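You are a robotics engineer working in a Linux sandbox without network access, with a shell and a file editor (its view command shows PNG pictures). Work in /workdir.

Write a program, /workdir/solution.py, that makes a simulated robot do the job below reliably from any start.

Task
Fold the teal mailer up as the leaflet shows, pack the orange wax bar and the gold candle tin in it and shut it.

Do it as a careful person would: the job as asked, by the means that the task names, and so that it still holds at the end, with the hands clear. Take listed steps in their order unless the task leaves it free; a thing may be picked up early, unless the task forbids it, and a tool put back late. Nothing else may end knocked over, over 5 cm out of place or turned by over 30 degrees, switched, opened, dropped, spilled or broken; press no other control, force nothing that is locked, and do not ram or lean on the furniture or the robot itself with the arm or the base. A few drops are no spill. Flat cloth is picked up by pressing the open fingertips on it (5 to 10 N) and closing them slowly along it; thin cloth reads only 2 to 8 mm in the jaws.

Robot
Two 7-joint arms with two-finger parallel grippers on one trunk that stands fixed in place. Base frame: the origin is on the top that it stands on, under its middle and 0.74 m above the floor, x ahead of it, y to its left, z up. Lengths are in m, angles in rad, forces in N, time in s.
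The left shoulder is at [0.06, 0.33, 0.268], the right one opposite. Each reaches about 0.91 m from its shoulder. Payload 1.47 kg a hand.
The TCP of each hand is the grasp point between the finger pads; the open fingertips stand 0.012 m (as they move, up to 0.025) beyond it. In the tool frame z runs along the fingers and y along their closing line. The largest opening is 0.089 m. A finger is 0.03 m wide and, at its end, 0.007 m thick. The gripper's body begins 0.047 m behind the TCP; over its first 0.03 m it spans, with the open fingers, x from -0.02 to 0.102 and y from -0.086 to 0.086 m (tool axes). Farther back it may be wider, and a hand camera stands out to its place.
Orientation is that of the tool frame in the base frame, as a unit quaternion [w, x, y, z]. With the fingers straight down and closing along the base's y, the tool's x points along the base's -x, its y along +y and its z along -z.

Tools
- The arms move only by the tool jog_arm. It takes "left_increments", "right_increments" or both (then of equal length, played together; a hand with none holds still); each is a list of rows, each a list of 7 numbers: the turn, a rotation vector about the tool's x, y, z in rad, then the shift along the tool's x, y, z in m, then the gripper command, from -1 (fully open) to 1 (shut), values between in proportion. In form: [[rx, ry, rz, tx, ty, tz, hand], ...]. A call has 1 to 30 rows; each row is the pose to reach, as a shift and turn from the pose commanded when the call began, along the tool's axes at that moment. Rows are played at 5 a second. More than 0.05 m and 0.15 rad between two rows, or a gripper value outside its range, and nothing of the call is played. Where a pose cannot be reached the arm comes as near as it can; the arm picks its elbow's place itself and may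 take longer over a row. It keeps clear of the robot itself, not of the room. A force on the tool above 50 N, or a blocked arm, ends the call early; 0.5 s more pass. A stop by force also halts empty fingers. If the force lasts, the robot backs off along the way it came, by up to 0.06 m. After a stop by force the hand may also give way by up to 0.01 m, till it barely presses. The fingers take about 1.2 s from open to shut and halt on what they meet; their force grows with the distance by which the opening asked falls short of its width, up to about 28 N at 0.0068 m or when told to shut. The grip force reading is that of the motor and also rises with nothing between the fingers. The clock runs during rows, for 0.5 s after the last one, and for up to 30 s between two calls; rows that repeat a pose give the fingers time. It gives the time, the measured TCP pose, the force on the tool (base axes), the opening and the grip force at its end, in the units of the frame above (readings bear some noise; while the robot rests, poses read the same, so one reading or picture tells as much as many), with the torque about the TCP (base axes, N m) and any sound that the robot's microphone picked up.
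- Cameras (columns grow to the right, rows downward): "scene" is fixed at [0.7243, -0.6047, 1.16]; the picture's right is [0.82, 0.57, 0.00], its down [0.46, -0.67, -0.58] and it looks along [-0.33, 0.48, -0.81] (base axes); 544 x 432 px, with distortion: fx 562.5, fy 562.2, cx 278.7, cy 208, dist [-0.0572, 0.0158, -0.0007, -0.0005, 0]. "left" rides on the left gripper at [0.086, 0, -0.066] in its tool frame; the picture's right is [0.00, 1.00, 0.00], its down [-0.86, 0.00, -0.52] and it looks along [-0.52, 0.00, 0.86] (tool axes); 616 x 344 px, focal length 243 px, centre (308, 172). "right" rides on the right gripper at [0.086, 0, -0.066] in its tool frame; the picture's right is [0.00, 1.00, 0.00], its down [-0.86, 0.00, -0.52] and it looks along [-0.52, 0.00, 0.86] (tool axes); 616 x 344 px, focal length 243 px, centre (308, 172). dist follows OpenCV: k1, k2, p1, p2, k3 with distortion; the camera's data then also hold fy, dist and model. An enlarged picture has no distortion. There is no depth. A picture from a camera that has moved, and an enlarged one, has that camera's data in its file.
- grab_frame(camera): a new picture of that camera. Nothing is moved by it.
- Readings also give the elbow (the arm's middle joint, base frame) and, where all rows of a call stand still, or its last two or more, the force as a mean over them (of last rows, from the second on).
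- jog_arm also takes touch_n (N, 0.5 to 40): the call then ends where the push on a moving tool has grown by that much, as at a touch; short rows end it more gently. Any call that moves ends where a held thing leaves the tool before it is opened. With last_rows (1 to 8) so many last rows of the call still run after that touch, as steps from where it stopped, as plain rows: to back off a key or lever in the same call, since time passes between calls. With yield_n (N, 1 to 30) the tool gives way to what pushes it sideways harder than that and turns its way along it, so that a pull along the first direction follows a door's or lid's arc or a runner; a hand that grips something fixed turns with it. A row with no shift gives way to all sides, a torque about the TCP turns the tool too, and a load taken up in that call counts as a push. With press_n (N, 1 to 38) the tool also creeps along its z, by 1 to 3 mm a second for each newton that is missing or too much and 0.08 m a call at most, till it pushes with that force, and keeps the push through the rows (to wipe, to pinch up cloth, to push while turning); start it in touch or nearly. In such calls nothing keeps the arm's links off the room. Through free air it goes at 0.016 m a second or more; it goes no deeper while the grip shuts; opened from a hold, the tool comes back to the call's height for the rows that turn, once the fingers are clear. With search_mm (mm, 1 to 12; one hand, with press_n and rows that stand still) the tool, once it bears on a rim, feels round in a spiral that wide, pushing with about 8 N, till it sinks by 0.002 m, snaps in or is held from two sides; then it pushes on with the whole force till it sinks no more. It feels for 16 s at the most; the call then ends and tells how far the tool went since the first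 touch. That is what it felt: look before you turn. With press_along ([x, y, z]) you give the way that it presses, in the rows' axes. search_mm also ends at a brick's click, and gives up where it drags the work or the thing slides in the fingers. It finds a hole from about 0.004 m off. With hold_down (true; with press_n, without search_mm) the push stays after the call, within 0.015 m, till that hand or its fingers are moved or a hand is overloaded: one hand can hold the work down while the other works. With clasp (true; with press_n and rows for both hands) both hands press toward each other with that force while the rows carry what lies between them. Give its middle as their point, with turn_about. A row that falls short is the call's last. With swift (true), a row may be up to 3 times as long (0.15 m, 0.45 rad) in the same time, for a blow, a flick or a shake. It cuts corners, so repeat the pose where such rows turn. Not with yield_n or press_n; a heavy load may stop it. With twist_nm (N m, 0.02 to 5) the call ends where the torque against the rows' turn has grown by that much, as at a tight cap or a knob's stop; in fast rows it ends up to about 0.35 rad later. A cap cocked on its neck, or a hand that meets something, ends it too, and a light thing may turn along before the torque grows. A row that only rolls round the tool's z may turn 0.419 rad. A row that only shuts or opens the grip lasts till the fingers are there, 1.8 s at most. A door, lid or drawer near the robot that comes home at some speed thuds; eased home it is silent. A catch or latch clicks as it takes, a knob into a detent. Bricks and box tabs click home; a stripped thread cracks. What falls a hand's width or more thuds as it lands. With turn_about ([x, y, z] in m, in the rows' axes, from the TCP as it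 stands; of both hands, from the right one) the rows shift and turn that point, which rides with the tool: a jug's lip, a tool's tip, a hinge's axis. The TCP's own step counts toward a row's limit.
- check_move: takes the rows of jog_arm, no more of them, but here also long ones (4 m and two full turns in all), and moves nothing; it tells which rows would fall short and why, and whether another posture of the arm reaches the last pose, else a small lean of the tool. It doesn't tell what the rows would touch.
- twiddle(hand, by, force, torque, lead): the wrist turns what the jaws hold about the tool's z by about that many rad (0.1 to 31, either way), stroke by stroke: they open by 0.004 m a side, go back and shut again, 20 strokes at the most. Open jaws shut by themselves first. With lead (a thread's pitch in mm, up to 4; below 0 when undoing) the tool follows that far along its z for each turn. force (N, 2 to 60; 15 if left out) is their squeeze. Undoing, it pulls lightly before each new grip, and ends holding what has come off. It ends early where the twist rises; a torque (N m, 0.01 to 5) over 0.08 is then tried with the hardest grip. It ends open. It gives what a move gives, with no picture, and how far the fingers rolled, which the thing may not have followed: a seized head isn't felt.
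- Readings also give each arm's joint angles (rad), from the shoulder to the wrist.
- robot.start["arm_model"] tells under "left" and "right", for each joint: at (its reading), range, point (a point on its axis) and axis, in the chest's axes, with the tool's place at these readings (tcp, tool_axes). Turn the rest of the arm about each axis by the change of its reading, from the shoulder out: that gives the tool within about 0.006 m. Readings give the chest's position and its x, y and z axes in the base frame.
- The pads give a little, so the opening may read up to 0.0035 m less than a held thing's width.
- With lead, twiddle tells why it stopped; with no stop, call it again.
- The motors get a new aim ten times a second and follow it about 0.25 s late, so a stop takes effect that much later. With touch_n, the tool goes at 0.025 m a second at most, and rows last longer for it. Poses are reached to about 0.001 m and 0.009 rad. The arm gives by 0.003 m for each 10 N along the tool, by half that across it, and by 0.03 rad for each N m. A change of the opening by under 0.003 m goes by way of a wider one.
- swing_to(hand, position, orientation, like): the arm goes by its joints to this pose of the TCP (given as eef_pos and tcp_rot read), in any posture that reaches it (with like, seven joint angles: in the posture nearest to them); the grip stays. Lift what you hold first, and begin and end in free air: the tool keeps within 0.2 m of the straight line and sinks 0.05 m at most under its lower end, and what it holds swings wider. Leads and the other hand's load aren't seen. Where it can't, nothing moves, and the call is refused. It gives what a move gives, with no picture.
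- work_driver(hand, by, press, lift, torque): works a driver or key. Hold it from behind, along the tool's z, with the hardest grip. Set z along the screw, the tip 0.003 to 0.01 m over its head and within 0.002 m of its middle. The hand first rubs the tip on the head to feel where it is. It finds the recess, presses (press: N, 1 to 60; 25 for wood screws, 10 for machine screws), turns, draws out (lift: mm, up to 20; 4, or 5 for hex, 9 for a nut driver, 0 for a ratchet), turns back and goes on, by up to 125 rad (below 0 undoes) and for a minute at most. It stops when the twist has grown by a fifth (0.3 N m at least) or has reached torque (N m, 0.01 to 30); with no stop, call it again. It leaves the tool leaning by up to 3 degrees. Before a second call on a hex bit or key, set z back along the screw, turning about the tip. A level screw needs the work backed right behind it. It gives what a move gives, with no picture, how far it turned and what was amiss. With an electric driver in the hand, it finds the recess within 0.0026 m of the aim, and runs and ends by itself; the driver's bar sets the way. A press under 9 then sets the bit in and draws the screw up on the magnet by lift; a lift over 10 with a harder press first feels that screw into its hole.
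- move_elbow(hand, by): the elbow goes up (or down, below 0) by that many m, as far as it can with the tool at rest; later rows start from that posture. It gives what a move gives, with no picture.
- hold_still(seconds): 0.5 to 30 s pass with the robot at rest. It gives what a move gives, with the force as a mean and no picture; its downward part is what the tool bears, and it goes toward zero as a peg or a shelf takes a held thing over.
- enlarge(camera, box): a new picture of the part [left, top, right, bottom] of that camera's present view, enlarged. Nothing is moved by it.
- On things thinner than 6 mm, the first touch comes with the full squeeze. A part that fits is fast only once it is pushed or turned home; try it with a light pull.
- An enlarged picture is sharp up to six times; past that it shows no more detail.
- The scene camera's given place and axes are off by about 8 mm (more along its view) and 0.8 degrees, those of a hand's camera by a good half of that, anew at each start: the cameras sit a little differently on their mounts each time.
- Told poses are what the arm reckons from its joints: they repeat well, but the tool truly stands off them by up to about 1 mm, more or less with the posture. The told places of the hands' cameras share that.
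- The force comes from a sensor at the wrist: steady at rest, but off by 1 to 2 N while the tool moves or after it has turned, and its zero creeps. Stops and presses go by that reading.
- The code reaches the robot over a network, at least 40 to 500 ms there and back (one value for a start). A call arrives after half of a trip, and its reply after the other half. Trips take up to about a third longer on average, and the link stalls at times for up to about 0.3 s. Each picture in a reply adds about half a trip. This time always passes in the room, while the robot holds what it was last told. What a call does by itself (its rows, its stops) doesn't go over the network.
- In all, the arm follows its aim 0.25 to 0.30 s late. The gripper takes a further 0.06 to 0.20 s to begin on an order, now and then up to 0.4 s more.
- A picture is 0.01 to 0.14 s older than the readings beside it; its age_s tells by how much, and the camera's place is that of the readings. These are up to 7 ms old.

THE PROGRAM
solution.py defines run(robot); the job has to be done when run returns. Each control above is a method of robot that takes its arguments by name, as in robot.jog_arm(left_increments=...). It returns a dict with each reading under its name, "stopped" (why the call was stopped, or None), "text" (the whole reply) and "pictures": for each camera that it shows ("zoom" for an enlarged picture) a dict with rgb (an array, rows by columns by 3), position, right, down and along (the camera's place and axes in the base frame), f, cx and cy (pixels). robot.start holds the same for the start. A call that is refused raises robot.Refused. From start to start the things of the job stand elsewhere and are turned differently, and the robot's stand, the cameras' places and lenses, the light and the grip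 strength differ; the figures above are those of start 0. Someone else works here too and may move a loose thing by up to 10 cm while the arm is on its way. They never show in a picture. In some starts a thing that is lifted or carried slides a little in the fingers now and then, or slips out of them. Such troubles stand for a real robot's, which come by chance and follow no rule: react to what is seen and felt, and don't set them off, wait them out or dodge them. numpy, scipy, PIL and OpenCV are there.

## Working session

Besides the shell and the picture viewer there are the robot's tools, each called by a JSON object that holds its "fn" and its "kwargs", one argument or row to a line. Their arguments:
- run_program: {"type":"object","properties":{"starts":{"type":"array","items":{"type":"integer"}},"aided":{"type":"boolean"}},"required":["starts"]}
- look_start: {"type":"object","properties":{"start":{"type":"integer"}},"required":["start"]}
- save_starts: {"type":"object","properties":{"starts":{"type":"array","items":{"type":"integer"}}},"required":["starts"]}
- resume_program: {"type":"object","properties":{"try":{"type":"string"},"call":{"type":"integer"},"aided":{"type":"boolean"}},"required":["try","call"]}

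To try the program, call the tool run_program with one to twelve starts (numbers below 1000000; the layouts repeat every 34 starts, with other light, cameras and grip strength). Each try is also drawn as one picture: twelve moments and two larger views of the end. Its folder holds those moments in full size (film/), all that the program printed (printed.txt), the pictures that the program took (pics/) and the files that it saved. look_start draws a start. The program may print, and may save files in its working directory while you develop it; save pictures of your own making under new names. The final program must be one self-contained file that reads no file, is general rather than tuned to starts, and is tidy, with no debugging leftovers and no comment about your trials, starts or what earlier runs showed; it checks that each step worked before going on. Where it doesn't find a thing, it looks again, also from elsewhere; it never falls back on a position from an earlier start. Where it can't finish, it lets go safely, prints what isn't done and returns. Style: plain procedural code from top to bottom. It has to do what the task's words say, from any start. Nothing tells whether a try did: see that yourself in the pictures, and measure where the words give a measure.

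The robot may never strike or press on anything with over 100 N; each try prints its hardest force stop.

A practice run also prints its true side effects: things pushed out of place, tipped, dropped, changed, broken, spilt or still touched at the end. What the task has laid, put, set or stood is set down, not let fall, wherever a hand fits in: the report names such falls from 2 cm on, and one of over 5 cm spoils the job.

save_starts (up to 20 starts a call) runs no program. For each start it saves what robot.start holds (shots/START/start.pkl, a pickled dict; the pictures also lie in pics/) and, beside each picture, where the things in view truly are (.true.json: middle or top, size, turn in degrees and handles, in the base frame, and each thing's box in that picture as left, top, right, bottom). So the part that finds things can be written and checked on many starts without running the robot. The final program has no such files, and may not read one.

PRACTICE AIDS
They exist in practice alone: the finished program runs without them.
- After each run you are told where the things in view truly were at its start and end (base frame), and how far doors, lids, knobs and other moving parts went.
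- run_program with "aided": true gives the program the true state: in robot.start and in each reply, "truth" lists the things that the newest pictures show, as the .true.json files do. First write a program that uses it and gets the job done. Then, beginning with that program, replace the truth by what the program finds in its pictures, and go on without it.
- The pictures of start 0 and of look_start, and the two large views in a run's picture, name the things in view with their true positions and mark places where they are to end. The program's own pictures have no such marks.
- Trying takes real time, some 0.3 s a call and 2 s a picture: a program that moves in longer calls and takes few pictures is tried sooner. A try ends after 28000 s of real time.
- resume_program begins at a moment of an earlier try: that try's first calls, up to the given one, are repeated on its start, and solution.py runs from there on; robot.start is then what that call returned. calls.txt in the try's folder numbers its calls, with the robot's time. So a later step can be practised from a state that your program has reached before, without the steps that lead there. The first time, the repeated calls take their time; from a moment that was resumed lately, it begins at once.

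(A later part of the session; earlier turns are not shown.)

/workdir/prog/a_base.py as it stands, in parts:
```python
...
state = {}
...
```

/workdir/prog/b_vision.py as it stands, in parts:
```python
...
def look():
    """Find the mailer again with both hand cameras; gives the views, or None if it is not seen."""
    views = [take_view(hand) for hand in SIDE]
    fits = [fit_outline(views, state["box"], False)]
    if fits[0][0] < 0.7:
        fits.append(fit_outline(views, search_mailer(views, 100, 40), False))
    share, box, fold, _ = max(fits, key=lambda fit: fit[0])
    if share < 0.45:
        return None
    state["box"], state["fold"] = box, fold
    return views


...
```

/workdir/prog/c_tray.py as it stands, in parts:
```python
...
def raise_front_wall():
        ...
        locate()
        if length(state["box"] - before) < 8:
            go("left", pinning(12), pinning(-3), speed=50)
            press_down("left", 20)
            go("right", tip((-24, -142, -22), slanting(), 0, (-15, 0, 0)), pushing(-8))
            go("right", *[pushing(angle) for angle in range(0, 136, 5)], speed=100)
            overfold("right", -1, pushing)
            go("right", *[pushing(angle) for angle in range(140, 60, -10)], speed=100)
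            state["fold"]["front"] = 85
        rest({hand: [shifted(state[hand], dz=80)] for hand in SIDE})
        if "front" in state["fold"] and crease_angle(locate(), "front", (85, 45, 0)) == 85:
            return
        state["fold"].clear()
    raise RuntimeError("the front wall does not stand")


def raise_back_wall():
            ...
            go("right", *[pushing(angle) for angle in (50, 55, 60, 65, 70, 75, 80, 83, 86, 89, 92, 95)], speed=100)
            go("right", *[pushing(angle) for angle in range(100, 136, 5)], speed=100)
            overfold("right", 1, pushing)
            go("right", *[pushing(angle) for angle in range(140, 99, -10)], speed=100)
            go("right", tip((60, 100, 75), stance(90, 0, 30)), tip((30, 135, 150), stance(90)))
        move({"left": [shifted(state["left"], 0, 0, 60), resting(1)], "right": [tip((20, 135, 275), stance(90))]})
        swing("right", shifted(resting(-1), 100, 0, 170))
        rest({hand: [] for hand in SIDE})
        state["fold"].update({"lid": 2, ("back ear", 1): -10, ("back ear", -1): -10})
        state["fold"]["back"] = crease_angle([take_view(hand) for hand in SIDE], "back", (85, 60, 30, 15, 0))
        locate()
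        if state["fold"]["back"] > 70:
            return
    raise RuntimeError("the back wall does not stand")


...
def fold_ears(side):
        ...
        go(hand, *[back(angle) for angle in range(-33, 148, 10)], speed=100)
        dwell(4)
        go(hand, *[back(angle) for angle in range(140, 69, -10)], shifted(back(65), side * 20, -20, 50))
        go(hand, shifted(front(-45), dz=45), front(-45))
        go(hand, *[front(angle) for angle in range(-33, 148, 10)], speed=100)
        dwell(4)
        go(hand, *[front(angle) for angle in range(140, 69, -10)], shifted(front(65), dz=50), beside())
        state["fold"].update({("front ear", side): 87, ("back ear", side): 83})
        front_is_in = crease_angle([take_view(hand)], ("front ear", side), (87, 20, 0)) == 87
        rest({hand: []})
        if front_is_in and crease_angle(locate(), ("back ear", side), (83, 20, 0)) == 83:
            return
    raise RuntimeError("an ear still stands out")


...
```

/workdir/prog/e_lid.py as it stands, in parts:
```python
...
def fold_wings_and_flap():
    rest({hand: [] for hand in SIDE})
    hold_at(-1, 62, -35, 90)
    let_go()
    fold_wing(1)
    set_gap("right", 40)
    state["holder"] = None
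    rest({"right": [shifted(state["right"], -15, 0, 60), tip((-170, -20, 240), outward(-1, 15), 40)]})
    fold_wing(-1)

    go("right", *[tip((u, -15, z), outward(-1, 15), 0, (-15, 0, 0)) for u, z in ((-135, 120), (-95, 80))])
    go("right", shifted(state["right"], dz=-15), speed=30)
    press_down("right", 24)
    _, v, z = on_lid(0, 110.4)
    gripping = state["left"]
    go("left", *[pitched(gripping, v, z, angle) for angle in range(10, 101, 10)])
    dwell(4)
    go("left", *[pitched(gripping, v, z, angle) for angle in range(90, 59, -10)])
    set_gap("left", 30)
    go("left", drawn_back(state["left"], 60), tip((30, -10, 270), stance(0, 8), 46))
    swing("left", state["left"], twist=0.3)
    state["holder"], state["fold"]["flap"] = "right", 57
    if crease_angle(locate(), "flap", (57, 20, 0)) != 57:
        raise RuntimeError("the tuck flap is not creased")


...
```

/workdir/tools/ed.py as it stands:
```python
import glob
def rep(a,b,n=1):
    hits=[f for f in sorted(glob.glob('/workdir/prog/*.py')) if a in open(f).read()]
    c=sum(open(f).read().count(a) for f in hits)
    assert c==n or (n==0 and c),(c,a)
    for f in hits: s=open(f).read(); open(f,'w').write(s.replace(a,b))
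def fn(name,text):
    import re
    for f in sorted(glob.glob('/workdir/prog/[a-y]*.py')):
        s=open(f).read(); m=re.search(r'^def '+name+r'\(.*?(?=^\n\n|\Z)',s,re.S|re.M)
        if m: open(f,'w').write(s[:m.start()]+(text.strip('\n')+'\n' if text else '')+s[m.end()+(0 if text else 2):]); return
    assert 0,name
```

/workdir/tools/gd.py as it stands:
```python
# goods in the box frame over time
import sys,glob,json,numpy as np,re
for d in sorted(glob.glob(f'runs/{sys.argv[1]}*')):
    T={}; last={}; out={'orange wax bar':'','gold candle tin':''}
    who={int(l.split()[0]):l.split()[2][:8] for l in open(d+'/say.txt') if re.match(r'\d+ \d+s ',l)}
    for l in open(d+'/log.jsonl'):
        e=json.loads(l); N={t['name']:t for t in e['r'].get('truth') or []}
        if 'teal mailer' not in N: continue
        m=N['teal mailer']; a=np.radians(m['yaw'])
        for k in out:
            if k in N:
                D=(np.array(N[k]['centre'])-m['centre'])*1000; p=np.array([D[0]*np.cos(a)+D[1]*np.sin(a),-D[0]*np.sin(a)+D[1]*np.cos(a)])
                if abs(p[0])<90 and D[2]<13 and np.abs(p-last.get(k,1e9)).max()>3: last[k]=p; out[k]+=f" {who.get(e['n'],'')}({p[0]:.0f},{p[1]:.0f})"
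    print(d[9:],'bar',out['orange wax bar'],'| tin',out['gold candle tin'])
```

```bash
cd /workdir && for d in runs/058*; do awk -v d=${d:9} '/^==/{st=$2} /^[0-9]+ [0-9]+s /{w=$3} /  fit/{ if ($3<0.68) print d,"st" st,w,$0}' $d/say.txt; done | cut -c1-150; python - <<'P'
import glob,re,numpy as np
for d in glob.glob('/workdir/runs/058*'):
    for l in open(d+'/say.txt'):
        m=re.search(r'err\((\S+) (\S+) (\S+)\)',l)
        if m and (np.abs(np.array(m.groups(),float))>[3,4,2]).any(): print(d[-7:],l.strip()[:110])
P
```

```text
start19 st3 approach 80   fit 0.57 (245.3 -135.3 90.4) d(2 -0 -0) err(1.3 -1.3 0.4) lid=-3 be-=-13 back=88
start19 st3 approach 80   fit 0.46 (247.0 -135.4 89.9) d(-1 -0 0) err(3.0 -1.4 -0.1) lid=-4 be-=-13 back=87
start19 st4 approach 148   fit 0.67 (268.7 -135.1 90.1) d(2 0 -1) err(-0.3 -1.1 0.1) lid=-2 back=84 o+=93
start22 st3 approach 87   fit 0.63 (346.1 -135.3 91.9) d(1 -0 1) err(-0.9 -2.3 -0.1) lid=-3 back=87
start22 st3 approach 87   fit 0.62 (347.2 -135.1 92.3) d(-3 2 -1) err(0.2 -2.1 0.3) lid=-2 back=87
start22 st6 fold_wing 278   fit 0.64 (338.2 -34.7 90.8) d(-0 -0 0) err(-0.8 -0.7 -0.2) lid=3 back=85
start24 st3 approach 87   fit 0.51 (289.4 -135.0 91.1) d(-0 -2 0) err(-3.6 -3.0 -0.9) front=92 lid=-7 back=90
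start24 st3 approach 87   fit 0.50 (292.6 -134.9 91.2) d(-2 1 -1) err(-0.4 -2.9 -0.8) lid=-5 back=88
start28 st3 approach 112   fit 0.57 (295.9 -134.9 92.8) d(1 -0 -0) err(-0.1 -1.9 -0.2) lid=-4 back=88
start28 st3 approach 112   fit 0.57 (295.9 -135.0 92.8) d(-2 -0 -0) err(-0.1 -2.0 -0.2) lid=-0 back=88
start3 st3 approach 96   fit 0.55 (346.7 -131.9 92.6) d(-0 1 0) err(-0.3 0.1 0.6) lid=-0 back=87
start3 st3 approach 96   fit 0.54 (347.0 -132.0 92.6) d(-3 0 0) err(0.0 0.0 0.6) lid=-0 back=87
start33 st3 approach 89   fit 0.54 (295.7 -133.7 92.2) d(-0 0 0) err(-0.3 -0.7 0.2) front=103 lid=-1 back=88
start33 st3 approach 89   fit 0.54 (295.7 -133.7 92.2) d(-0 0 0) err(-0.3 -0.7 0.2) front=103 lid=-1 back=88
start7 st3 approach 112   fit 0.67 (312.6 -137.1 94.7) d(2 -2 1) err(-0.4 0.9 -0.3) lid=0 be-=87 back=80
start19 27   fit 0.74 (230.8 -134.2 86.4) d(2 7 -1) err(3.8 5.8 -0.6)
start22 33   fit 0.88 (333.5 -138.4 78.7) d(2 -0 -1) err(3.5 -0.4 -1.3)
_start7 94   fit 0.84 (311.8 -133.3 119.4) d(-4 2 -1) err(-3.2 1.7 -0.6) lid=3 back=83
_start7 106   fit 0.84 (312.3 -133.4 119.7) d(1 -0 0) err(-3.7 2.6 -0.3) lid=2 back=80
_start7 233   fit 0.73 (281.3 -154.2 92.3) d(-1 3 1) err(-3.7 3.8 1.3) lid=9 back=85
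_start7 239   fit 0.69 (288.0 -35.5 89.1) d(-1 -0 -1) err(-1.0 5.5 -0.9) lid=7 back=86 o-=86
_start7 239   fit 0.71 (288.0 -35.5 89.2) d(4 -0 -1) err(-1.0 5.5 -0.8) lid=6 back=86 o+=95 o-=86
_start7 269   fit 0.83 (291.8 -38.9 87.8) d(2 0 -1) err(-3.2 4.1 -1.2) lid=-1 back=89 w+=95 w-=86
start24 34   fit 0.68 (291.2 -139.4 63.7) d(2 -0 -1) err(3.2 -0.4 -1.3)
start24 34   fit 0.68 (291.2 -139.4 63.7) d(2 -5 -1) err(3.2 -0.4 -1.3)
start24 84   fit 0.83 (289.7 -133.5 91.0) d(-1 1 1) err(-3.3 -1.5 -1.0) front=97 lid=-1 be+=-14 back=88
start24 87   fit 0.51 (289.4 -135.0 91.1) d(-0 -2 0) err(-3.6 -3.0 -0.9) front=92 lid=-7 back=90
start24 197   fit 0.93 (281.7 -156.2 89.1) d(-2 -2 -0) err(-4.3 -2.2 -0.9) lid=-2 back=85 o-=88
```

```bash
cd /workdir && python tools/fits.py 058_start24:87 058_start33:89
```

```text
87 0.5077319587628866 [ 289.4  -135.05   91.05]
89 0.5364705882352941 [ 295.67 -133.74   92.17]
```

View /workdir/view/a.png

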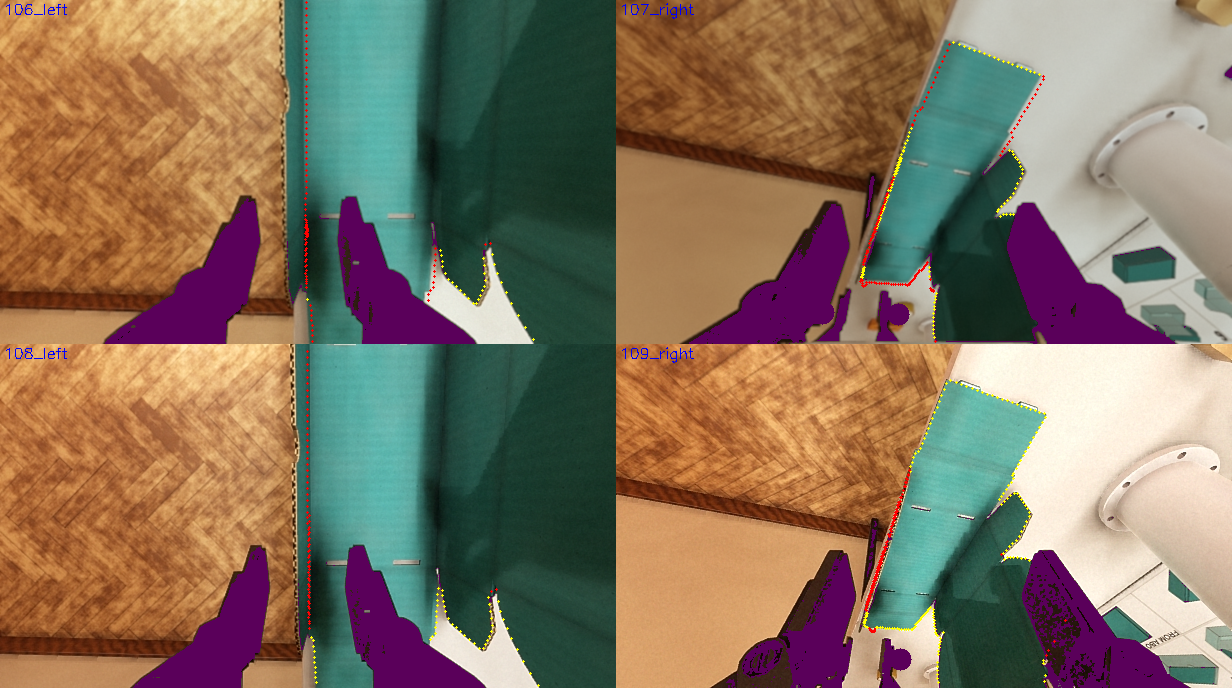

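```bash
cd /workdir && python - <<'P'
import sys; sys.path.insert(0,'tools')
from ed import *
rep('''    if share < 0.45:
        return None
    state["box"], state["fold"] = box, fold
''','''    if share < 0.4:
        return None
    state["box"] = box
    state["fold"].update({name: angle for name, angle in fold.items() if name in ("back", "lid")})
''')
rep('''            state["fold"]["front"] = 85
''','''            state["fold"].update({"front": 84, ("front ear", 1): -8, ("front ear", -1): -8})
''')
rep('''"front", (85, 45, 0)) == 85''','''"front", (84, 45, 0)) == 84''')
rep('''update({"lid": 2, ("back ear", 1)''','''update({"front": 84, "lid": 2, ("back ear", 1)''')
rep('''("front ear", side), (87, 20, 0)) == 87''','''("front ear", side), (87, -8)) == 87''')
rep('''"flap", (57, 20, 0))''','''"flap", (57, 10))''')
P
tools/mk
```

```text
(no output)
```

{"fn": "run_program", "kwargs": {
  "starts": [5,10,11,7,6,15,23,29],
  "aided": true
}}

```text
start 5: the program ran to its end; ended at 430 s after 256 calls; force stops 0; side effects: post melts is still touched; picture: runs/059_start5/film.png
truly, at the start (base frame, m): teal mailer middle [0.247, -0.039, 0.002], turned 86.0 degrees; orange wax bar middle [0.118, 0.197, 0.009], turned -126.0 degrees; teal mailer inside top [0.243, -0.039, 0.003], turned 86.0 degrees; gold candle tin middle [0.239, 0.288, 0.01], turned 115.0 degrees; teal mailer front wall middle [0.335, -0.045, 0.002], turned to 0.0 degrees (shut 90.0, open 0.0); teal mailer left front ear middle [0.326, -0.165, 0.002], turned to -0.0 degrees (shut 90.0, open 0.0); teal mailer right front ear middle [0.342, 0.075, 0.002], turned to -0.0 degrees (shut 90.0, open 0.0); teal mailer left outer wall middle [0.239, -0.169, 0.002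], turned to 0.0 degrees (shut 90.0, open 0.0); teal mailer left wall top middle [0.236, -0.204, 0.002], turned to 0.0 degrees (shut 90.0, open 0.0); teal mailer right outer wall middle [0.256, 0.09, 0.002], turned to -0.0 degrees (shut 90.0, open 0.0); teal mailer left inner wall middle [0.234, -0.238, 0.002], turned to 0.0 degrees (shut 90.0, open 0.0); teal mailer right wall top middle [0.258, 0.125, 0.002], turned to 0.0 degrees (shut 90.0, open 0.0); teal mailer back wall middle [0.159, -0.034, 0.002], turned to -0.0 degrees (shut 90.0, open 0.0); teal mailer right inner wall middle [0.26, 0.159, 0.002], turned to 0.0 degrees (shut 90.0, open 0.0); teal mailer left back ear middle [0.153, -0.153, 0.002], turned to 0.0 degrees (shut 90.0, open 0.0); teal mailer right back ear middle [0.169, 0.086, 0.002], turned to 0.0 degrees (shut 90.0, open 0.0)
truly, at the end (base frame, m): teal mailer middle [0.335, -0.154, 0.002], turned 90.0 degrees; orange wax bar middle [0.346, 0.045, 0.038], turned 0.0 degrees; teal mailer inside top [0.331, -0.154, 0.003], turned 90.0 degrees; gold candle tin middle [0.239, 0.288, 0.01], turned 115.0 degrees; teal mailer right wall top middle [0.335, -0.059, 0.065], turned to 81.3 degrees (shut 90.0, open 0.0); teal mailer right outer wall middle [0.335, -0.056, 0.033], turned to 89.6 degrees (shut 90.0, open 0.0); teal mailer right front ear middle [0.367, -0.059, 0.032], turned to 89.5 degrees (shut 90.0, open 0.0); teal mailer right inner wall middle [0.335, -0.063, 0.035], turned to 98.0 degrees (shut 90.0, open 0.0); teal mailer right lid wing middle [0.274, -0.044, 0.12], turned to 1.2 degrees (shut 90.0, open 0.0); teal mailer front wall middle [0.392, -0.154, 0.033], turned to 89.8 degrees (shut 90.0, open 0.0); teal mailer back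 wall middle [0.276, -0.154, 0.033], turned to 85.4 degrees (shut 90.0, open 0.0); teal mailer lid middle [0.273, -0.154, 0.119], turned to 4.2 degrees (shut 90.0, open 0.0); teal mailer tuck flap middle [0.273, -0.154, 0.202], turned to 1.3 degrees (shut 90.0, open 0.0); teal mailer left inner wall middle [0.335, -0.246, 0.035], turned to 98.0 degrees (shut 90.0, open 0.0); teal mailer left wall top middle [0.335, -0.25, 0.065], turned to 81.3 degrees (shut 90.0, open 0.0); teal mailer left outer wall middle [0.335, -0.253, 0.033], turned to 89.6 degrees (shut 90.0, open 0.0)
truly, parts that move: teal mailer front wall turns from 90 (shut) to 0 (open) degrees: 0 at the start, 0 to 143.2 on the way, 89.8 at the end; teal mailer left front ear turns from 90 (shut) to 0 (open) degrees: -0 at the start, -18.4 to 149.3 on the way, 89.5 at the end; teal mailer right front ear turns from 90 (shut) to 0 (open) degrees: -0 at the start, -18.4 to 149.7 on the way, 89.5 at the end; teal mailer left outer wall turns from 90 (shut) to 0 (open) degrees: 0 at the start, -0.1 to 89.9 on the way, 89.6 at the end; teal mailer left wall top turns from 90 (shut) to 0 (open) degrees: 0 at the start, 0 to 96.1 on the way, 81.3 at the end; teal mailer right outer wall turns from 90 (shut) to 0 (open) degrees: -0 at the start, -0.1 to 90.4 on the way, 89.6 at the end; teal mailer left inner wall turns from 90 (shut) to 0 (open) degrees: 0 at the start, 0 to 108.3 on the way, 98 at the end; teal mailer right wall top turns from 90 (shut) to 0 (open) degrees: 0 at the start, 0 to 94.4 on the way, 81.3 at the end

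start 10: the program ran to its end; ended at 454 s after 258 calls; force stops 0; side effects: post melts is still touched; picture: runs/059_start10/film.png
truly, at the start (base frame, m): teal mailer middle [0.263, -0.04, 0.002], turned 102.0 degrees; orange wax bar middle [0.346, 0.266, 0.009], turned 85.0 degrees; teal mailer inside top [0.259, -0.04, 0.003], turned 102.0 degrees; gold candle tin middle [0.101, 0.129, 0.01], turned -174.0 degrees; teal mailer left front ear middle [0.373, -0.139, 0.002], turned to -0.0 degrees (shut 90.0, open 0.0); teal mailer front wall middle [0.349, -0.021, 0.002], turned to 0.0 degrees (shut 90.0, open 0.0); teal mailer right front ear middle [0.323, 0.096, 0.002], turned to -0.0 degrees (shut 90.0, open 0.0); teal mailer left outer wall middle [0.29, -0.167, 0.002], turned to 0.0 degrees (shut 90.0, open 0.0); teal mailer right inner wall middle [0.222, 0.155, 0.002], turned to 0.0 degrees (shut 90.0, open 0.0); teal mailer left wall top middle [0.297, -0.201, 0.002], turned to 0.0 degrees (shut 90.0, open 0.0); teal mailer right wall top middle [0.229, 0.122, 0.002], turned to 0.0 degrees (shut 90.0, open 0.0); teal mailer left inner wall middle [0.304, -0.234, 0.002], turned to 0.0 degrees (shut 90.0, open 0.0); teal mailer right outer wall middle [0.236, 0.088, 0.002], turned to -0.0 degrees (shut 90.0, open 0.0); teal mailer left back ear middle [0.203, -0.175, 0.002], turned to 0.0 degrees (shut 90.0, open 0.0); teal mailer back wall middle [0.177, -0.058, 0.002], turned to -0.0 degrees (shut 90.0, open 0.0); teal mailer right back ear middle [0.154, 0.06, 0.002], turned to 0.0 degrees (shut 90.0, open 0.0)
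truly, at the end (base frame, m): teal mailer middle [0.336, -0.157, 0.002], turned 91.0 degrees; orange wax bar middle [0.347, 0.045, 0.039], turned 179.0 degrees; teal mailer inside top [0.332, -0.157, 0.003], turned 91.0 degrees; gold candle tin middle [0.101, 0.129, 0.01], turned -174.0 degrees; teal mailer right wall top middle [0.335, -0.062, 0.065], turned to 81.0 degrees (shut 90.0, open 0.0); teal mailer right outer wall middle [0.335, -0.058, 0.033], turned to 89.6 degrees (shut 90.0, open 0.0); teal mailer right inner wall middle [0.336, -0.065, 0.035], turned to 98.3 degrees (shut 90.0, open 0.0); teal mailer right lid wing middle [0.275, -0.047, 0.12], turned to 1.2 degrees (shut 90.0, open 0.0); teal mailer front wall middle [0.393, -0.156, 0.033], turned to 89.7 degrees (shut 90.0, open 0.0); teal mailer back wall middle [0.277, -0.157, 0.033], turned to 85.6 degrees (shut 90.0, open 0.0); teal mailer lid middle [0.275, -0.157, 0.119], turned to 4.8 degrees (shut 90.0, open 0.0); teal mailer tuck flap middle [0.277, -0.157, 0.202], turned to 1.3 degrees (shut 90.0, open 0.0); teal mailer left inner wall middle [0.337, -0.248, 0.034], turned to 96.8 degrees (shut 90.0, open 0.0); teal mailer left wall top middle [0.337, -0.252, 0.065], turned to 82.5 degrees (shut 90.0, open 0.0); teal mailer left outer wall middle [0.337, -0.255, 0.033], turned to 89.6 degrees (shut 90.0, open 0.0); teal mailer left lid wing middle [0.276, -0.268, 0.12], turned to 0.1 degrees (shut 90.0, open 0.0)
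truly, parts that move: teal mailer left front ear turns from 90 (shut) to 0 (open) degrees: -0 at the start, -18 to 150.2 on the way, 89.5 at the end; teal mailer front wall turns from 90 (shut) to 0 (open) degrees: 0 at the start, 0 to 143 on the way, 89.7 at the end; teal mailer right front ear turns from 90 (shut) to 0 (open) degrees: -0 at the start, -18 to 148.1 on the way, 89.5 at the end; teal mailer left outer wall turns from 90 (shut) to 0 (open) degrees: 0 at the start, -0.1 to 90.4 on the way, 89.6 at the end; teal mailer right inner wall turns from 90 (shut) to 0 (open) degrees: 0 at the start, 0 to 109.5 on the way, 98.3 at the end; teal mailer left wall top turns from 90 (shut) to 0 (open) degrees: 0 at the start, 0 to 97.4 on the way, 82.5 at the end; teal mailer right wall top turns from 90 (shut) to 0 (open) degrees: 0 at the start, 0 to 94.2 on the way, 81 at the end; teal mailer left inner wall turns from 90 (shut) to 0 (open) degrees: 0 at the start, 0 to 109.5 on the way, 96.8 at the end

start 11: the program ran to its end; ended at 449 s after 250 calls; force stops 0; side effects: post melts is still touched; picture: runs/059_start11/film.png
truly, at the start (base frame, m): teal mailer middle [0.166, -0.048, 0.002], turned 104.0 degrees; orange wax bar middle [0.221, 0.314, 0.009], turned -111.0 degrees; teal mailer inside top [0.162, -0.049, 0.003], turned 104.0 degrees; gold candle tin middle [0.005, 0.158, 0.01], turned -2.0 degrees; teal mailer front wall middle [0.251, -0.026, 0.002], turned to 0.0 degrees (shut 90.0, open 0.0); teal mailer right front ear middle [0.22, 0.09, 0.002], turned to -0.0 degrees (shut 90.0, open 0.0); teal mailer left front ear middle [0.279, -0.143, 0.002], turned to -0.0 degrees (shut 90.0, open 0.0); teal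 mailer right outer wall middle [0.133, 0.078, 0.002], turned to -0.0 degrees (shut 90.0, open 0.0); teal mailer left outer wall middle [0.198, -0.174, 0.002], turned to 0.0 degrees (shut 90.0, open 0.0); teal mailer right wall top middle [0.125, 0.112, 0.002], turned to 0.0 degrees (shut 90.0, open 0.0); teal mailer left wall top middle [0.206, -0.208, 0.002], turned to 0.0 degrees (shut 90.0, open 0.0)
truly, at the end (base frame, m): teal mailer middle [0.236, -0.157, 0.002], turned 91.0 degrees; orange wax bar middle [0.246, 0.047, 0.037], turned 179.0 degrees; teal mailer inside top [0.232, -0.157, 0.003], turned 91.0 degrees; gold candle tin middle [0.005, 0.158, 0.01], turned -2.0 degrees; teal mailer right outer wall middle [0.235, -0.059, 0.033], turned to 89.6 degrees (shut 90.0, open 0.0); teal mailer right wall top middle [0.235, -0.062, 0.065], turned to 81.9 degrees (shut 90.0, open 0.0); teal mailer right lid wing middle [0.168, -0.048, 0.119], turned to -3.1 degrees (shut 90.0, open 0.0); teal mailer front wall middle [0.293, -0.157, 0.033], turned to 89.7 degrees (shut 90.0, open 0.0); teal mailer back wall middle [0.177, -0.158, 0.033], turned to 84.1 degrees (shut 90.0, open 0.0); teal mailer lid middle [0.17, -0.158, 0.119], turned to 2.7 degrees (shut 90.0, open 0.0); teal mailer tuck flap middle [0.166, -0.158, 0.202], turned to 1.3 degrees (shut 90.0, open 0.0); teal mailer left inner wall middle [0.237, -0.249, 0.034], turned to 96.5 degrees (shut 90.0, open 0.0); teal mailer left wall top middle [0.237, -0.252, 0.065], turned to 82.7 degrees (shut 90.0, open 0.0); teal mailer left outer wall middle [0.237, -0.256, 0.033], turned to 89.6 degrees (shut 90.0, open 0.0); teal mailer left lid wing middle [0.172, -0.268, 0.119], turned to 1.0 degrees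 (shut 90.0, open 0.0)
truly, parts that move: teal mailer front wall turns from 90 (shut) to 0 (open) degrees: 0 at the start, 0 to 139 on the way, 89.7 at the end; teal mailer right front ear turns from 90 (shut) to 0 (open) degrees: -0 at the start, -8.5 to 148.9 on the way, 89.5 at the end; teal mailer left front ear turns from 90 (shut) to 0 (open) degrees: -0 at the start, -8.5 to 148.7 on the way, 89.5 at the end; teal mailer right outer wall turns from 90 (shut) to 0 (open) degrees: -0 at the start, -0.1 to 90.4 on the way, 89.6 at the end; teal mailer left outer wall turns from 90 (shut) to 0 (open) degrees: 0 at the start, -0.4 to 90.3 on the way, 89.6 at the end; teal mailer right wall top turns from 90 (shut) to 0 (open) degrees: 0 at the start, 0 to 89.8 on the way, 81.9 at the end; teal mailer left wall top turns from 90 (shut) to 0 (open) degrees: 0 at the start, 0 to 90.7 on the way, 82.7 at the end; teal mailer left inner wall turns from 90 (shut) to 0 (open) degrees: 0 at the start, 0 to 109.5 on the way, 96.5 at the end

start 7: the program ran to its end; ended at 401 s after 246 calls; force stops 0; side effects: post melts is still touched; picture: runs/059_start7/film.png
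truly, at the start (base frame, m): teal mailer middle [0.202, -0.067, 0.002], turned 68.0 degrees; orange wax bar middle [0.062, 0.224, 0.009], turned -45.0 degrees; teal mailer inside top [0.199, -0.066, 0.003], turned 68.0 degrees; gold candle tin middle [0.222, 0.341, 0.01], turned 115.0 degrees; teal mailer right front ear middle [0.327, 0.012, 0.002], turned to -0.0 degrees (shut 90.0, open 0.0); teal mailer front wall middle [0.284, -0.1, 0.002], turned to 0.0 degrees (shut 90.0, open 0.0); teal mailer right outer wall middle [0.251, 0.053, 0.002], turned to -0.0 degrees (shut 90.0, open 0.0); teal mailer right wall top middle [0.264, 0.086, 0.002], turned to 0.0 degrees (shut 90.0, open 0.0); teal mailer right inner wall middle [0.276, 0.118, 0.002], turned to 0.0 degrees (shut 90.0, open 0.0); teal mailer left front ear middle [0.238, -0.211, 0.002], turned to -0.0 degrees (shut 90.0, open 0.0); teal mailer right back ear middle [0.166, 0.076, 0.002], turned to 0.0 degrees (shut 90.0, open 0.0); teal mailer back wall middle [0.12, -0.034, 0.002], turned to -0.0 degrees (shut 90.0, open 0.0); teal mailer left outer wall middle [0.154, -0.188, 0.002], turned to 0.0 degrees (shut 90.0, open 0.0)
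truly, at the end (base frame, m): teal mailer middle [0.285, -0.158, 0.002], turned 91.0 degrees; orange wax bar middle [0.3, 0.046, 0.038], turned -1.0 degrees; teal mailer inside top [0.281, -0.158, 0.003], turned 91.0 degrees; gold candle tin middle [0.222, 0.341, 0.01], turned 115.0 degrees; teal mailer right outer wall middle [0.283, -0.06, 0.033], turned to 89.6 degrees (shut 90.0, open 0.0); teal mailer right wall top middle [0.283, -0.063, 0.065], turned to 81.3 degrees (shut 90.0, open 0.0); teal mailer right front ear middle [0.314, -0.062, 0.032], turned to 89.5 degrees (shut 90.0, open 0.0); teal mailer right inner wall middle [0.283, -0.067, 0.035], turned to 98.0 degrees (shut 90.0, open 0.0); teal mailer right back ear middle [0.248, -0.064, 0.034], turned to 89.5 degrees (shut 90.0, open 0.0); teal mailer right lid wing middle [0.217, -0.049, 0.119], turned to 1.2 degrees (shut 90.0, open 0.0); teal mailer front wall middle [0.341, -0.157, 0.033], turned to 89.9 degrees (shut 90.0, open 0.0); teal mailer back wall middle [0.225, -0.159, 0.033], turned to 84.2 degrees (shut 90.0, open 0.0); teal mailer lid middle [0.219, -0.159, 0.119], turned to 2.6 degrees (shut 90.0, open 0.0); teal mailer tuck flap middle [0.215, -0.16, 0.202], turned to 1.3 degrees (shut 90.0, open 0.0); teal mailer left inner wall middle [0.287, -0.249, 0.034], turned to 97.1 degrees (shut 90.0, open 0.0); teal mailer left wall top middle [0.287, -0.253, 0.065], turned to 82.2 degrees (shut 90.0, open 0.0)
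truly, parts that move: teal mailer right front ear turns from 90 (shut) to 0 (open) degrees: -0 at the start, -11.1 to 149.1 on the way, 89.5 at the end; teal mailer front wall turns from 90 (shut) to 0 (open) degrees: 0 at the start, 0 to 140.3 on the way, 89.9 at the end; teal mailer right outer wall turns from 90 (shut) to 0 (open) degrees: -0 at the start, -0.1 to 90.4 on the way, 89.6 at the end; teal mailer right wall top turns from 90 (shut) to 0 (open) degrees: 0 at the start, 0 to 89.3 on the way, 81.3 at the end; teal mailer right inner wall turns from 90 (shut) to 0 (open) degrees: 0 at the start, 0 to 109.8 on the way, 98 at the end; teal mailer left front ear turns from 90 (shut) to 0 (open) degrees: -0 at the start, -11.1 to 149.1 on the way, 89.5 at the end; teal mailer right back ear turns from 90 (shut) to 0 (open) degrees: 0 at the start, -31.4 to 142.6 on the way, 89.5 at the end; teal mailer back wall turns from 90 (shut) to 0 (open) degrees: -0 at the start, -1.2 to 149 on the way, 84.2 at the end

start 6: the program ran to its end; ended at 385 s after 237 calls; force stops 0; side effects: post melts is still touched; picture: runs/059_start6/film.png
truly, at the start (base frame, m): teal mailer middle [0.23, -0.027, 0.002], turned 98.0 degrees; orange wax bar middle [0.055, 0.193, 0.009], turned -69.0 degrees; teal mailer inside top [0.226, -0.028, 0.003], turned 98.0 degrees; teal mailer front wall middle [0.317, -0.015, 0.002], turned to 0.0 degrees (shut 90.0, open 0.0); teal mailer left front ear middle [0.333, -0.134, 0.002], turned to -0.0 degrees (shut 90.0, open 0.0); teal mailer right front ear middle [0.3, 0.103, 0.002], turned to -0.0 degrees (shut 90.0, open 0.0); teal mailer left outer wall middle [0.248, -0.156, 0.002], turned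 to 0.0 degrees (shut 90.0, open 0.0); teal mailer left wall top middle [0.253, -0.191, 0.002], turned to 0.0 degrees (shut 90.0, open 0.0); teal mailer right inner wall middle [0.203, 0.17, 0.002], turned to 0.0 degrees (shut 90.0, open 0.0); teal mailer left inner wall middle [0.258, -0.225, 0.002], turned to 0.0 degrees (shut 90.0, open 0.0); teal mailer right outer wall middle [0.212, 0.101, 0.002], turned to -0.0 degrees (shut 90.0, open 0.0); teal mailer right wall top middle [0.208, 0.136, 0.002], turned to 0.0 degrees (shut 90.0, open 0.0)
truly, at the end (base frame, m): teal mailer middle [0.337, -0.158, 0.002], turned 91.0 degrees; orange wax bar middle [0.345, 0.046, 0.037], turned 0.0 degrees; gold candle tin middle [0.208, 0.32, 0.01], turned -18.0 degrees; teal mailer right outer wall middle [0.335, -0.06, 0.033], turned to 89.6 degrees (shut 90.0, open 0.0); teal mailer right wall top middle [0.335, -0.063, 0.065], turned to 81.2 degrees (shut 90.0, open 0.0); teal mailer right lid wing middle [0.272, -0.049, 0.12], turned to 1.2 degrees (shut 90.0, open 0.0); teal mailer front wall middle [0.393, -0.158, 0.033], turned to 89.6 degrees (shut 90.0, open 0.0); teal mailer back wall middle [0.277, -0.159, 0.033], turned to 85.2 degrees (shut 90.0, open 0.0); teal mailer lid middle [0.274, -0.16, 0.119], turned to 3.6 degrees (shut 90.0, open 0.0); teal mailer tuck flap middle [0.273, -0.16, 0.202], turned to 1.4 degrees (shut 90.0, open 0.0); teal mailer left inner wall middle [0.338, -0.25, 0.034], turned to 97.1 degrees (shut 90.0, open 0.0); teal mailer left wall top middle [0.338, -0.254, 0.065], turned to 82.2 degrees (shut 90.0, open 0.0); teal mailer left outer wall middle [0.338, -0.257, 0.033], turned to 89.6 degrees (shut 90.0, open 0.0); teal mailer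 left lid wing middle [0.275, -0.27, 0.12], turned to 0.0 degrees (shut 90.0, open 0.0)
truly, parts that move: teal mailer front wall turns from 90 (shut) to 0 (open) degrees: 0 at the start, 0 to 143.2 on the way, 89.6 at the end; teal mailer left front ear turns from 90 (shut) to 0 (open) degrees: -0 at the start, -18.4 to 150.9 on the way, 89.5 at the end; teal mailer right front ear turns from 90 (shut) to 0 (open) degrees: -0 at the start, -18.4 to 148.1 on the way, 89.5 at the end; teal mailer left outer wall turns from 90 (shut) to 0 (open) degrees: 0 at the start, -0.3 to 90.3 on the way, 89.6 at the end; teal mailer left wall top turns from 90 (shut) to 0 (open) degrees: 0 at the start, 0 to 95.7 on the way, 82.2 at the end; teal mailer right inner wall turns from 90 (shut) to 0 (open) degrees: 0 at the start, 0 to 108.6 on the way, 98.1 at the end; teal mailer left inner wall turns from 90 (shut) to 0 (open) degrees: 0 at the start, 0 to 109.7 on the way, 97.1 at the end; teal mailer right outer wall turns from 90 (shut) to 0 (open) degrees: -0 at the start, -0.1 to 90.4 on the way, 89.6 at the end

start 15: the program ran to its end; ended at 282 s after 164 calls; force stops 1, the hardest at 53 N; side effects: post box front is still touched; picture: runs/059_start15/film.png
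truly, at the start (base frame, m): teal mailer middle [0.287, -0.12, 0.002], turned 108.0 degrees; orange wax bar middle [0.076, 0.148, 0.009], turned -159.0 degrees; teal mailer inside top [0.283, -0.121, 0.003], turned 108.0 degrees; gold candle tin middle [0.297, 0.297, 0.01], turned 71.0 degrees; teal mailer left front ear middle [0.406, -0.208, 0.002], turned to -0.0 degrees (shut 90.0, open 0.0); teal mailer front wall middle [0.371, -0.093, 0.002], turned to 0.0 degrees (shut 90.0, open 0.0); teal mailer left outer wall middle [0.327, -0.244, 0.002], turned to 0.0 degrees (shut 90.0, open 0.0); teal mailer left wall top middle [0.337, -0.277, 0.002], turned to 0.0 degrees (shut 90.0, open 0.0); teal mailer right front ear middle [0.333, 0.02, 0.002], turned to -0.0 degrees (shut 90.0, open 0.0); teal mailer left inner wall middle [0.348, -0.31, 0.002], turned to 0.0 degrees (shut 90.0, open 0.0); teal mailer left back ear middle [0.241, -0.261, 0.002], turned to 0.0 degrees (shut 90.0, open 0.0); teal mailer back wall middle [0.203, -0.147, 0.002], turned to -0.0 degrees (shut 90.0, open 0.0); teal mailer right outer wall middle [0.248, 0.004, 0.002], turned to -0.0 degrees (shut 90.0, open 0.0); teal mailer right inner wall middle [0.227, 0.07, 0.002], turned to 0.0 degrees (shut 90.0, open 0.0); teal mailer right wall top middle [0.237, 0.037, 0.002], turned to 0.0 degrees (shut 90.0, open 0.0); teal mailer right back ear middle [0.168, -0.032, 0.002], turned to 0.0 degrees (shut 90.0, open 0.0)
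truly, at the end (base frame, m): teal mailer middle [0.368, -0.135, 0.002], turned 90.0 degrees; orange wax bar middle [0.076, 0.148, 0.009], turned -159.0 degrees; teal mailer inside top [0.365, -0.135, 0.003], turned 90.0 degrees; gold candle tin middle [0.297, 0.297, 0.01], turned 71.0 degrees; teal mailer front wall middle [0.425, -0.136, 0.033], turned to 89.4 degrees (shut 90.0, open 0.0); teal mailer left front ear middle [0.4, -0.233, 0.032], turned to 84.8 degrees (shut 90.0, open 0.0); teal mailer right front ear middle [0.427, -0.016, 0.032], turned to -1.1 degrees (shut 90.0, open 0.0); teal mailer lid middle [0.306, -0.135, 0.12], turned to 6.6 degrees (shut 90.0, open 0.0); teal mailer back wall middle [0.309, -0.135, 0.033], turned to 84.0 degrees (shut 90.0, open 0.0); teal mailer right back ear middle [0.327, -0.022, 0.034], turned to 43.5 degrees (shut 90.0, open 0.0); teal mailer left back ear middle [0.333, -0.234, 0.034], turned to 80.0 degrees (shut 90.0, open 0.0); teal mailer right lid wing middle [0.306, -0.025, 0.12], turned to -4.1 degrees (shut 90.0, open 0.0); teal mailer left outer wall middle [0.368, -0.265, 0.002], turned to 0.4 degrees (shut 90.0, open 0.0); teal mailer right outer wall middle [0.369, -0.005, 0.002], turned to 0.7 degrees (shut 90.0, open 0.0); teal mailer tuck flap middle [0.308, -0.135, 0.202], turned to 1.4 degrees (shut 90.0, open 0.0); teal mailer right wall top middle [0.37, 0.029, 0.005], turned to 46.0 degrees (shut 90.0, open 0.0)
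truly, parts that move: teal mailer left front ear turns from 90 (shut) to 0 (open) degrees: -0 at the start, -15.6 to 147.6 on the way, 84.8 at the end; teal mailer front wall turns from 90 (shut) to 0 (open) degrees: 0 at the start, 0 to 142.1 on the way, 89.4 at the end; teal mailer left outer wall turns from 90 (shut) to 0 (open) degrees: 0 at the start, -2.3 to 2.4 on the way, 0.4 at the end; teal mailer left wall top turns from 90 (shut) to 0 (open) degrees: 0 at the start, 0 to 0.3 on the way, 0.3 at the end; teal mailer right front ear turns from 90 (shut) to 0 (open) degrees: -0 at the start, -15.6 to -0 on the way, -1.1 at the end; teal mailer left inner wall turns from 90 (shut) to 0 (open) degrees: 0 at the start, 0 to 0 on the way, -0 at the end; teal mailer left back ear turns from 90 (shut) to 0 (open) degrees: 0 at the start, -27.8 to 140.6 on the way, 80 at the end; teal mailer back wall turns from 90 (shut) to 0 (open) degrees: -0 at the start, -1.4 to 148 on the way, 84 at the end

start 23: the program ran to its end; ended at 347 s after 215 calls; force stops 0; side effects: post box front is still touched; picture: runs/059_start23/film.png
truly, at the start (base frame, m): teal mailer middle [0.233, -0.142, 0.002], turned 118.0 degrees; orange wax bar middle [0.233, 0.194, 0.009], turned -3.0 degrees; teal mailer inside top [0.23, -0.144, 0.003], turned 118.0 degrees; gold candle tin middle [0.283, 0.277, 0.01], turned 53.0 degrees; teal mailer left front ear middle [0.366, -0.208, 0.002], turned to -0.0 degrees (shut 90.0, open 0.0); teal mailer front wall middle [0.311, -0.101, 0.002], turned to 0.0 degrees (shut 90.0, open 0.0); teal mailer left outer wall middle [0.294, -0.257, 0.002], turned to 0.0 degrees (shut 90.0, open 0.0); teal mailer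 left wall top middle [0.31, -0.288, 0.002], turned to 0.0 degrees (shut 90.0, open 0.0); teal mailer left inner wall middle [0.326, -0.319, 0.002], turned to 0.0 degrees (shut 90.0, open 0.0); teal mailer right front ear middle [0.254, 0.004, 0.002], turned to -0.0 degrees (shut 90.0, open 0.0); teal mailer left back ear middle [0.212, -0.289, 0.002], turned to 0.0 degrees (shut 90.0, open 0.0); teal mailer back wall middle [0.155, -0.183, 0.002], turned to -0.0 degrees (shut 90.0, open 0.0); teal mailer right outer wall middle [0.173, -0.027, 0.002], turned to -0.0 degrees (shut 90.0, open 0.0); teal mailer right wall top middle [0.156, 0.004, 0.002], turned to 0.0 degrees (shut 90.0, open 0.0); teal mailer right inner wall middle [0.14, 0.034, 0.002], turned to 0.0 degrees (shut 90.0, open 0.0); teal mailer right back ear middle [0.101, -0.076, 0.002], turned to 0.0 degrees (shut 90.0, open 0.0)
truly, at the end (base frame, m): teal mailer middle [0.37, -0.137, 0.003], turned 90.0 degrees; orange wax bar middle [0.233, 0.194, 0.009], turned -3.0 degrees; teal mailer inside top [0.366, -0.137, 0.005], turned 90.0 degrees; teal mailer front wall middle [0.427, -0.137, 0.034], turned to 90.1 degrees (shut 90.0, open 0.0); teal mailer left back ear middle [0.328, -0.25, 0.037], turned to 43.0 degrees (shut 90.0, open 0.0); teal mailer right inner wall middle [0.37, -0.045, 0.035], turned to 98.2 degrees (shut 90.0, open 0.0); teal mailer right wall top middle [0.37, -0.041, 0.065], turned to 81.1 degrees (shut 90.0, open 0.0); teal mailer right outer wall middle [0.37, -0.038, 0.033], turned to 89.6 degrees (shut 90.0, open 0.0); teal mailer left front ear middle [0.427, -0.257, 0.035], turned to -0.1 degrees (shut 90.0, open 0.0); teal mailer left outer wall middle [0.371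, -0.267, 0.006], turned to 0.5 degrees (shut 90.0, open 0.0); teal mailer left lid wing middle [0.305, -0.246, 0.123], turned to 0.1 degrees (shut 90.0, open 0.0); teal mailer left wall top middle [0.371, -0.301, 0.009], turned to 46.7 degrees (shut 90.0, open 0.0); teal mailer left inner wall middle [0.371, -0.324, 0.035], turned to 0.3 degrees (shut 90.0, open 0.0); teal mailer back wall middle [0.311, -0.137, 0.035], turned to 84.0 degrees (shut 90.0, open 0.0); teal mailer lid middle [0.305, -0.136, 0.121], turned to 3.1 degrees (shut 90.0, open 0.0); teal mailer tuck flap middle [0.302, -0.134, 0.204], turned to 1.4 degrees (shut 90.0, open 0.0)
truly, parts that move: teal mailer left front ear turns from 90 (shut) to 0 (open) degrees: -0 at the start, -11.1 to 1.5 on the way, -0.1 at the end; teal mailer front wall turns from 90 (shut) to 0 (open) degrees: 0 at the start, 0 to 140.3 on the way, 90.1 at the end; teal mailer left outer wall turns from 90 (shut) to 0 (open) degrees: 0 at the start, -4.1 to 2 on the way, 0.5 at the end; teal mailer left wall top turns from 90 (shut) to 0 (open) degrees: 0 at the start, 0 to 47 on the way, 46.7 at the end; teal mailer left inner wall turns from 90 (shut) to 0 (open) degrees: 0 at the start, 0 to 0.3 on the way, 0.3 at the end; teal mailer right front ear turns from 90 (shut) to 0 (open) degrees: -0 at the start, -11.1 to 150.9 on the way, 89.5 at the end; teal mailer left back ear turns from 90 (shut) to 0 (open) degrees: 0 at the start, -29.1 to 63.6 on the way, 43 at the end; teal mailer back wall turns from 90 (shut) to 0 (open) degrees: -0 at the start, -1.3 to 148.5 on the way, 84 at the end

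start 29: the program ran to its end; ended at 449 s after 221 calls; force stops 0; side effects: post melts is still touched; picture: runs/059_start29/film.png
truly, at the start (base frame, m): teal mailer middle [0.226, -0.002, 0.002], turned 58.0 degrees; orange wax bar middle [0.216, 0.284, 0.009], turned 167.0 degrees; teal mailer inside top [0.222, 0.0, 0.003], turned 58.0 degrees; gold candle tin middle [0.279, 0.361, 0.01], turned -87.0 degrees; teal mailer right front ear middle [0.363, 0.053, 0.002], turned to -0.0 degrees (shut 90.0, open 0.0); teal mailer right inner wall middle [0.332, 0.166, 0.002], turned to 0.0 degrees (shut 90.0, open 0.0); teal mailer right wall top middle [0.314, 0.137, 0.002], turned to 0.0 degrees (shut 90.0, open 0.0); teal mailer right outer wall middle [0.295, 0.107, 0.002], turned to -0.0 degrees (shut 90.0, open 0.0); teal mailer front wall middle [0.3, -0.049, 0.002], turned to 0.0 degrees (shut 90.0, open 0.0); teal mailer right back ear middle [0.217, 0.145, 0.002], turned to 0.0 degrees (shut 90.0, open 0.0); teal mailer back wall middle [0.151, 0.045, 0.002], turned to -0.0 degrees (shut 90.0, open 0.0); teal mailer left front ear middle [0.235, -0.15, 0.002], turned to -0.0 degrees (shut 90.0, open 0.0); teal mailer right lid wing middle [0.137, 0.184, 0.002], turned to 0.0 degrees (shut 90.0, open 0.0); teal mailer left outer wall middle [0.156, -0.112, 0.002], turned to 0.0 degrees (shut 90.0, open 0.0); teal mailer lid middle [0.078, 0.091, 0.002], turned to -0.0 degrees (shut 90.0, open 0.0)
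truly, at the end (base frame, m): teal mailer middle [0.287, -0.155, 0.002], turned 90.0 degrees; orange wax bar middle [0.294, 0.047, 0.038], turned 180.0 degrees; teal mailer inside top [0.283, -0.155, 0.003], turned 90.0 degrees; gold candle tin middle [0.279, 0.361, 0.01], turned -87.0 degrees; teal mailer right outer wall middle [0.288, -0.057, 0.033], turned to 89.6 degrees (shut 90.0, open 0.0); teal mailer right wall top middle [0.288, -0.06, 0.065], turned to 80.8 degrees (shut 90.0, open 0.0); teal mailer right lid wing middle [0.223, -0.045, 0.12], turned to -2.5 degrees (shut 90.0, open 0.0); teal mailer front wall middle [0.344, -0.155, 0.033], turned to 89.7 degrees (shut 90.0, open 0.0); teal mailer back wall middle [0.228, -0.155, 0.033], turned to 84.8 degrees (shut 90.0, open 0.0); teal mailer lid middle [0.223, -0.155, 0.119], turned to 3.0 degrees (shut 90.0, open 0.0); teal mailer tuck flap middle [0.221, -0.155, 0.202], turned to 1.4 degrees (shut 90.0, open 0.0); teal mailer left inner wall middle [0.287, -0.247, 0.034], turned to 92.9 degrees (shut 90.0, open 0.0); teal mailer left wall top middle [0.287, -0.251, 0.065], turned to 86.4 degrees (shut 90.0, open 0.0); teal mailer left outer wall middle [0.287, -0.254, 0.033], turned to 89.5 degrees (shut 90.0, open 0.0)
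truly, parts that move: teal mailer right front ear turns from 90 (shut) to 0 (open) degrees: -0 at the start, -26.7 to 149.7 on the way, 89.5 at the end; teal mailer right inner wall turns from 90 (shut) to 0 (open) degrees: 0 at the start, 0 to 109.3 on the way, 98.4 at the end; teal mailer right wall top turns from 90 (shut) to 0 (open) degrees: 0 at the start, 0 to 92.1 on the way, 80.8 at the end; teal mailer right outer wall turns from 90 (shut) to 0 (open) degrees: -0 at the start, -0.1 to 90.4 on the way, 89.6 at the end; teal mailer front wall turns from 90 (shut) to 0 (open) degrees: 0 at the start, 0 to 146.1 on the way, 89.7 at the end; teal mailer right back ear turns from 90 (shut) to 0 (open) degrees: 0 at the start, -28.1 to 144.2 on the way, 89.5 at the end; teal mailer back wall turns from 90 (shut) to 0 (open) degrees: -0 at the start, -1.4 to 148.3 on the way, 84.8 at the end; teal mailer left front ear turns from 90 (shut) to 0 (open) degrees: -0 at the start, -26.7 to 147.7 on the way, 89.5 at the end
```

```bash
cd /workdir && tools/f; python tools/gd.py 059
```

```text
13:38:26
#### 059_start10 == 5 pack_goods call 234 edge 403.0 F=90 B=86 fe-=90 fe+=90 be-=90 be+=90 o-=90 t-=82 i-=97 o+=90 t+=81 i+=98 lid=5 M(370 -136 2 90 0) bar(346 266 9 85 0) tin(101 129 10 -174 0)
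  File "solution.py", line 1069, in put_in
    place = see_good(take_view(hand), name, 30, held=True)
TypeError: see_good() got an unexpected keyword argument 'held'

#### 059_start11 == 5 pack_goods call 224 edge 301.0 F=90 B=84 fe-=90 fe+=90 be-=90 be+=90 o-=90 t-=83 i-=96 o+=90 t+=82 i+=97 lid=3 w+=-3 M(268 -136 2 90 0) bar(221 314 9 -111 0) tin(5 158 10 -2 0)
  File "solution.py", line 1069, in put_in
    place = see_good(take_view(hand), name, 30, held=True)
TypeError: see_good() got an unexpected keyword argument 'held'

#### 059_start15 == 4 roll_both_side_walls call 142 edge 402.0 F=87 B=83 fe-=85 be-=80 be+=44 o+=-2 w+=-4 M(357 -137 6 70 3) bar(76 148 9 -159 0) tin(297 297 10 71 0)
158 272s roll_side_wa L |  !!['[0.211, 1.094]']
159 279s roll_side_wa L e(-0 -3 5) Fr(-1 -0 -9) | F=90 o+=1 t+=46 !!['[0.211, 1.094]']
160 281s roll_side_wa L e(-11 -14 36) Fl(8 1 48) Fr(-7 -6 -26) | F=92 B=85 M(367 -135 4 90 4) !!['[0.211, 1.094]']
FAILED RuntimeError('a move ended early: stopped in row 2 (left hand): the force on the tool passed its limit at 53 N (the readings are from after the stop) (hand on the other arm); the commanded pose
#### 059_start23 == 4 roll_both_side_walls call 163 edge 403.0 F=90 B=77 fe+=87 be-=43 be+=81 M(367 -111 2 70 0) bar(233 194 9 -3 0) tin(283 277 10 53 0)
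198 330s roll_side_wa R | M(371 -139 7 90 3) 
199 332s roll_side_wa R | t-=47 
200 334s roll_side_wa R | M(371 -137 3 90 1) 
FAILED RuntimeError('the tabs of a side wall did not click home')
#### 059_start29 == 5 pack_goods call 196 edge 352.0 F=90 B=85 fe-=90 fe+=90 be-=90 be+=90 o-=90 t-=86 i-=93 o+=90 t+=81 i+=98 lid=3 w+=-2 M(319 -135 2 90 0) bar(216 284 9 167 0) tin(279 361 10 -87 0)
  File "solution.py", line 1069, in put_in
    place = see_good(take_view(hand), name, 30, held=True)
TypeError: see_good() got an unexpected keyword argument 'held'

#### 059_start5 == 5 pack_goods call 222 edge 401.0 F=90 B=85 fe-=90 fe+=90 be-=90 be+=90 o-=90 t-=81 i-=98 o+=90 t+=81 i+=98 lid=4 M(368 -149 2 90 0) bar(118 197 9 -126 0) tin(239 288 10 115 0)
  File "solution.py", line 1069, in put_in
    place = see_good(take_view(hand), name, 30, held=True)
TypeError: see_good() got an unexpected keyword argument 'held'

#### 059_start6 == 5 pack_goods call 213 edge 402.0 F=90 B=85 fe-=90 fe+=90 be-=90 be+=90 o-=90 t-=82 i-=97 o+=90 t+=81 i+=98 lid=4 M(368 -136 2 90 0) bar(55 193 9 -69 0) tin(208 320 10 -18 0)
  File "solution.py", line 1069, in put_in
    place = see_good(take_view(hand), name, 30, held=True)
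TypeError: see_good() got an unexpected keyword argument 'held'

#### 059_start7 == 5 pack_goods call 221 edge 351.0 F=90 B=84 fe-=90 fe+=90 be-=90 be+=90 o-=90 t-=82 i-=97 o+=90 t+=81 i+=98 lid=3 M(317 -136 2 90 0) bar(62 224 9 -45 0) tin(222 341 10 115 0)
  File "solution.py", line 1069, in put_in
    place = see_good(take_view(hand), name, 30, held=True)
TypeError: see_good() got an unexpected keyword argument 'held'

start10 bar  | tin 
start11 bar  | tin 
start15 bar  | tin 
start23 bar  | tin 
start29 bar  | tin 
start5 bar  | tin 
start6 bar  | tin 
start7 bar  | tin 
```

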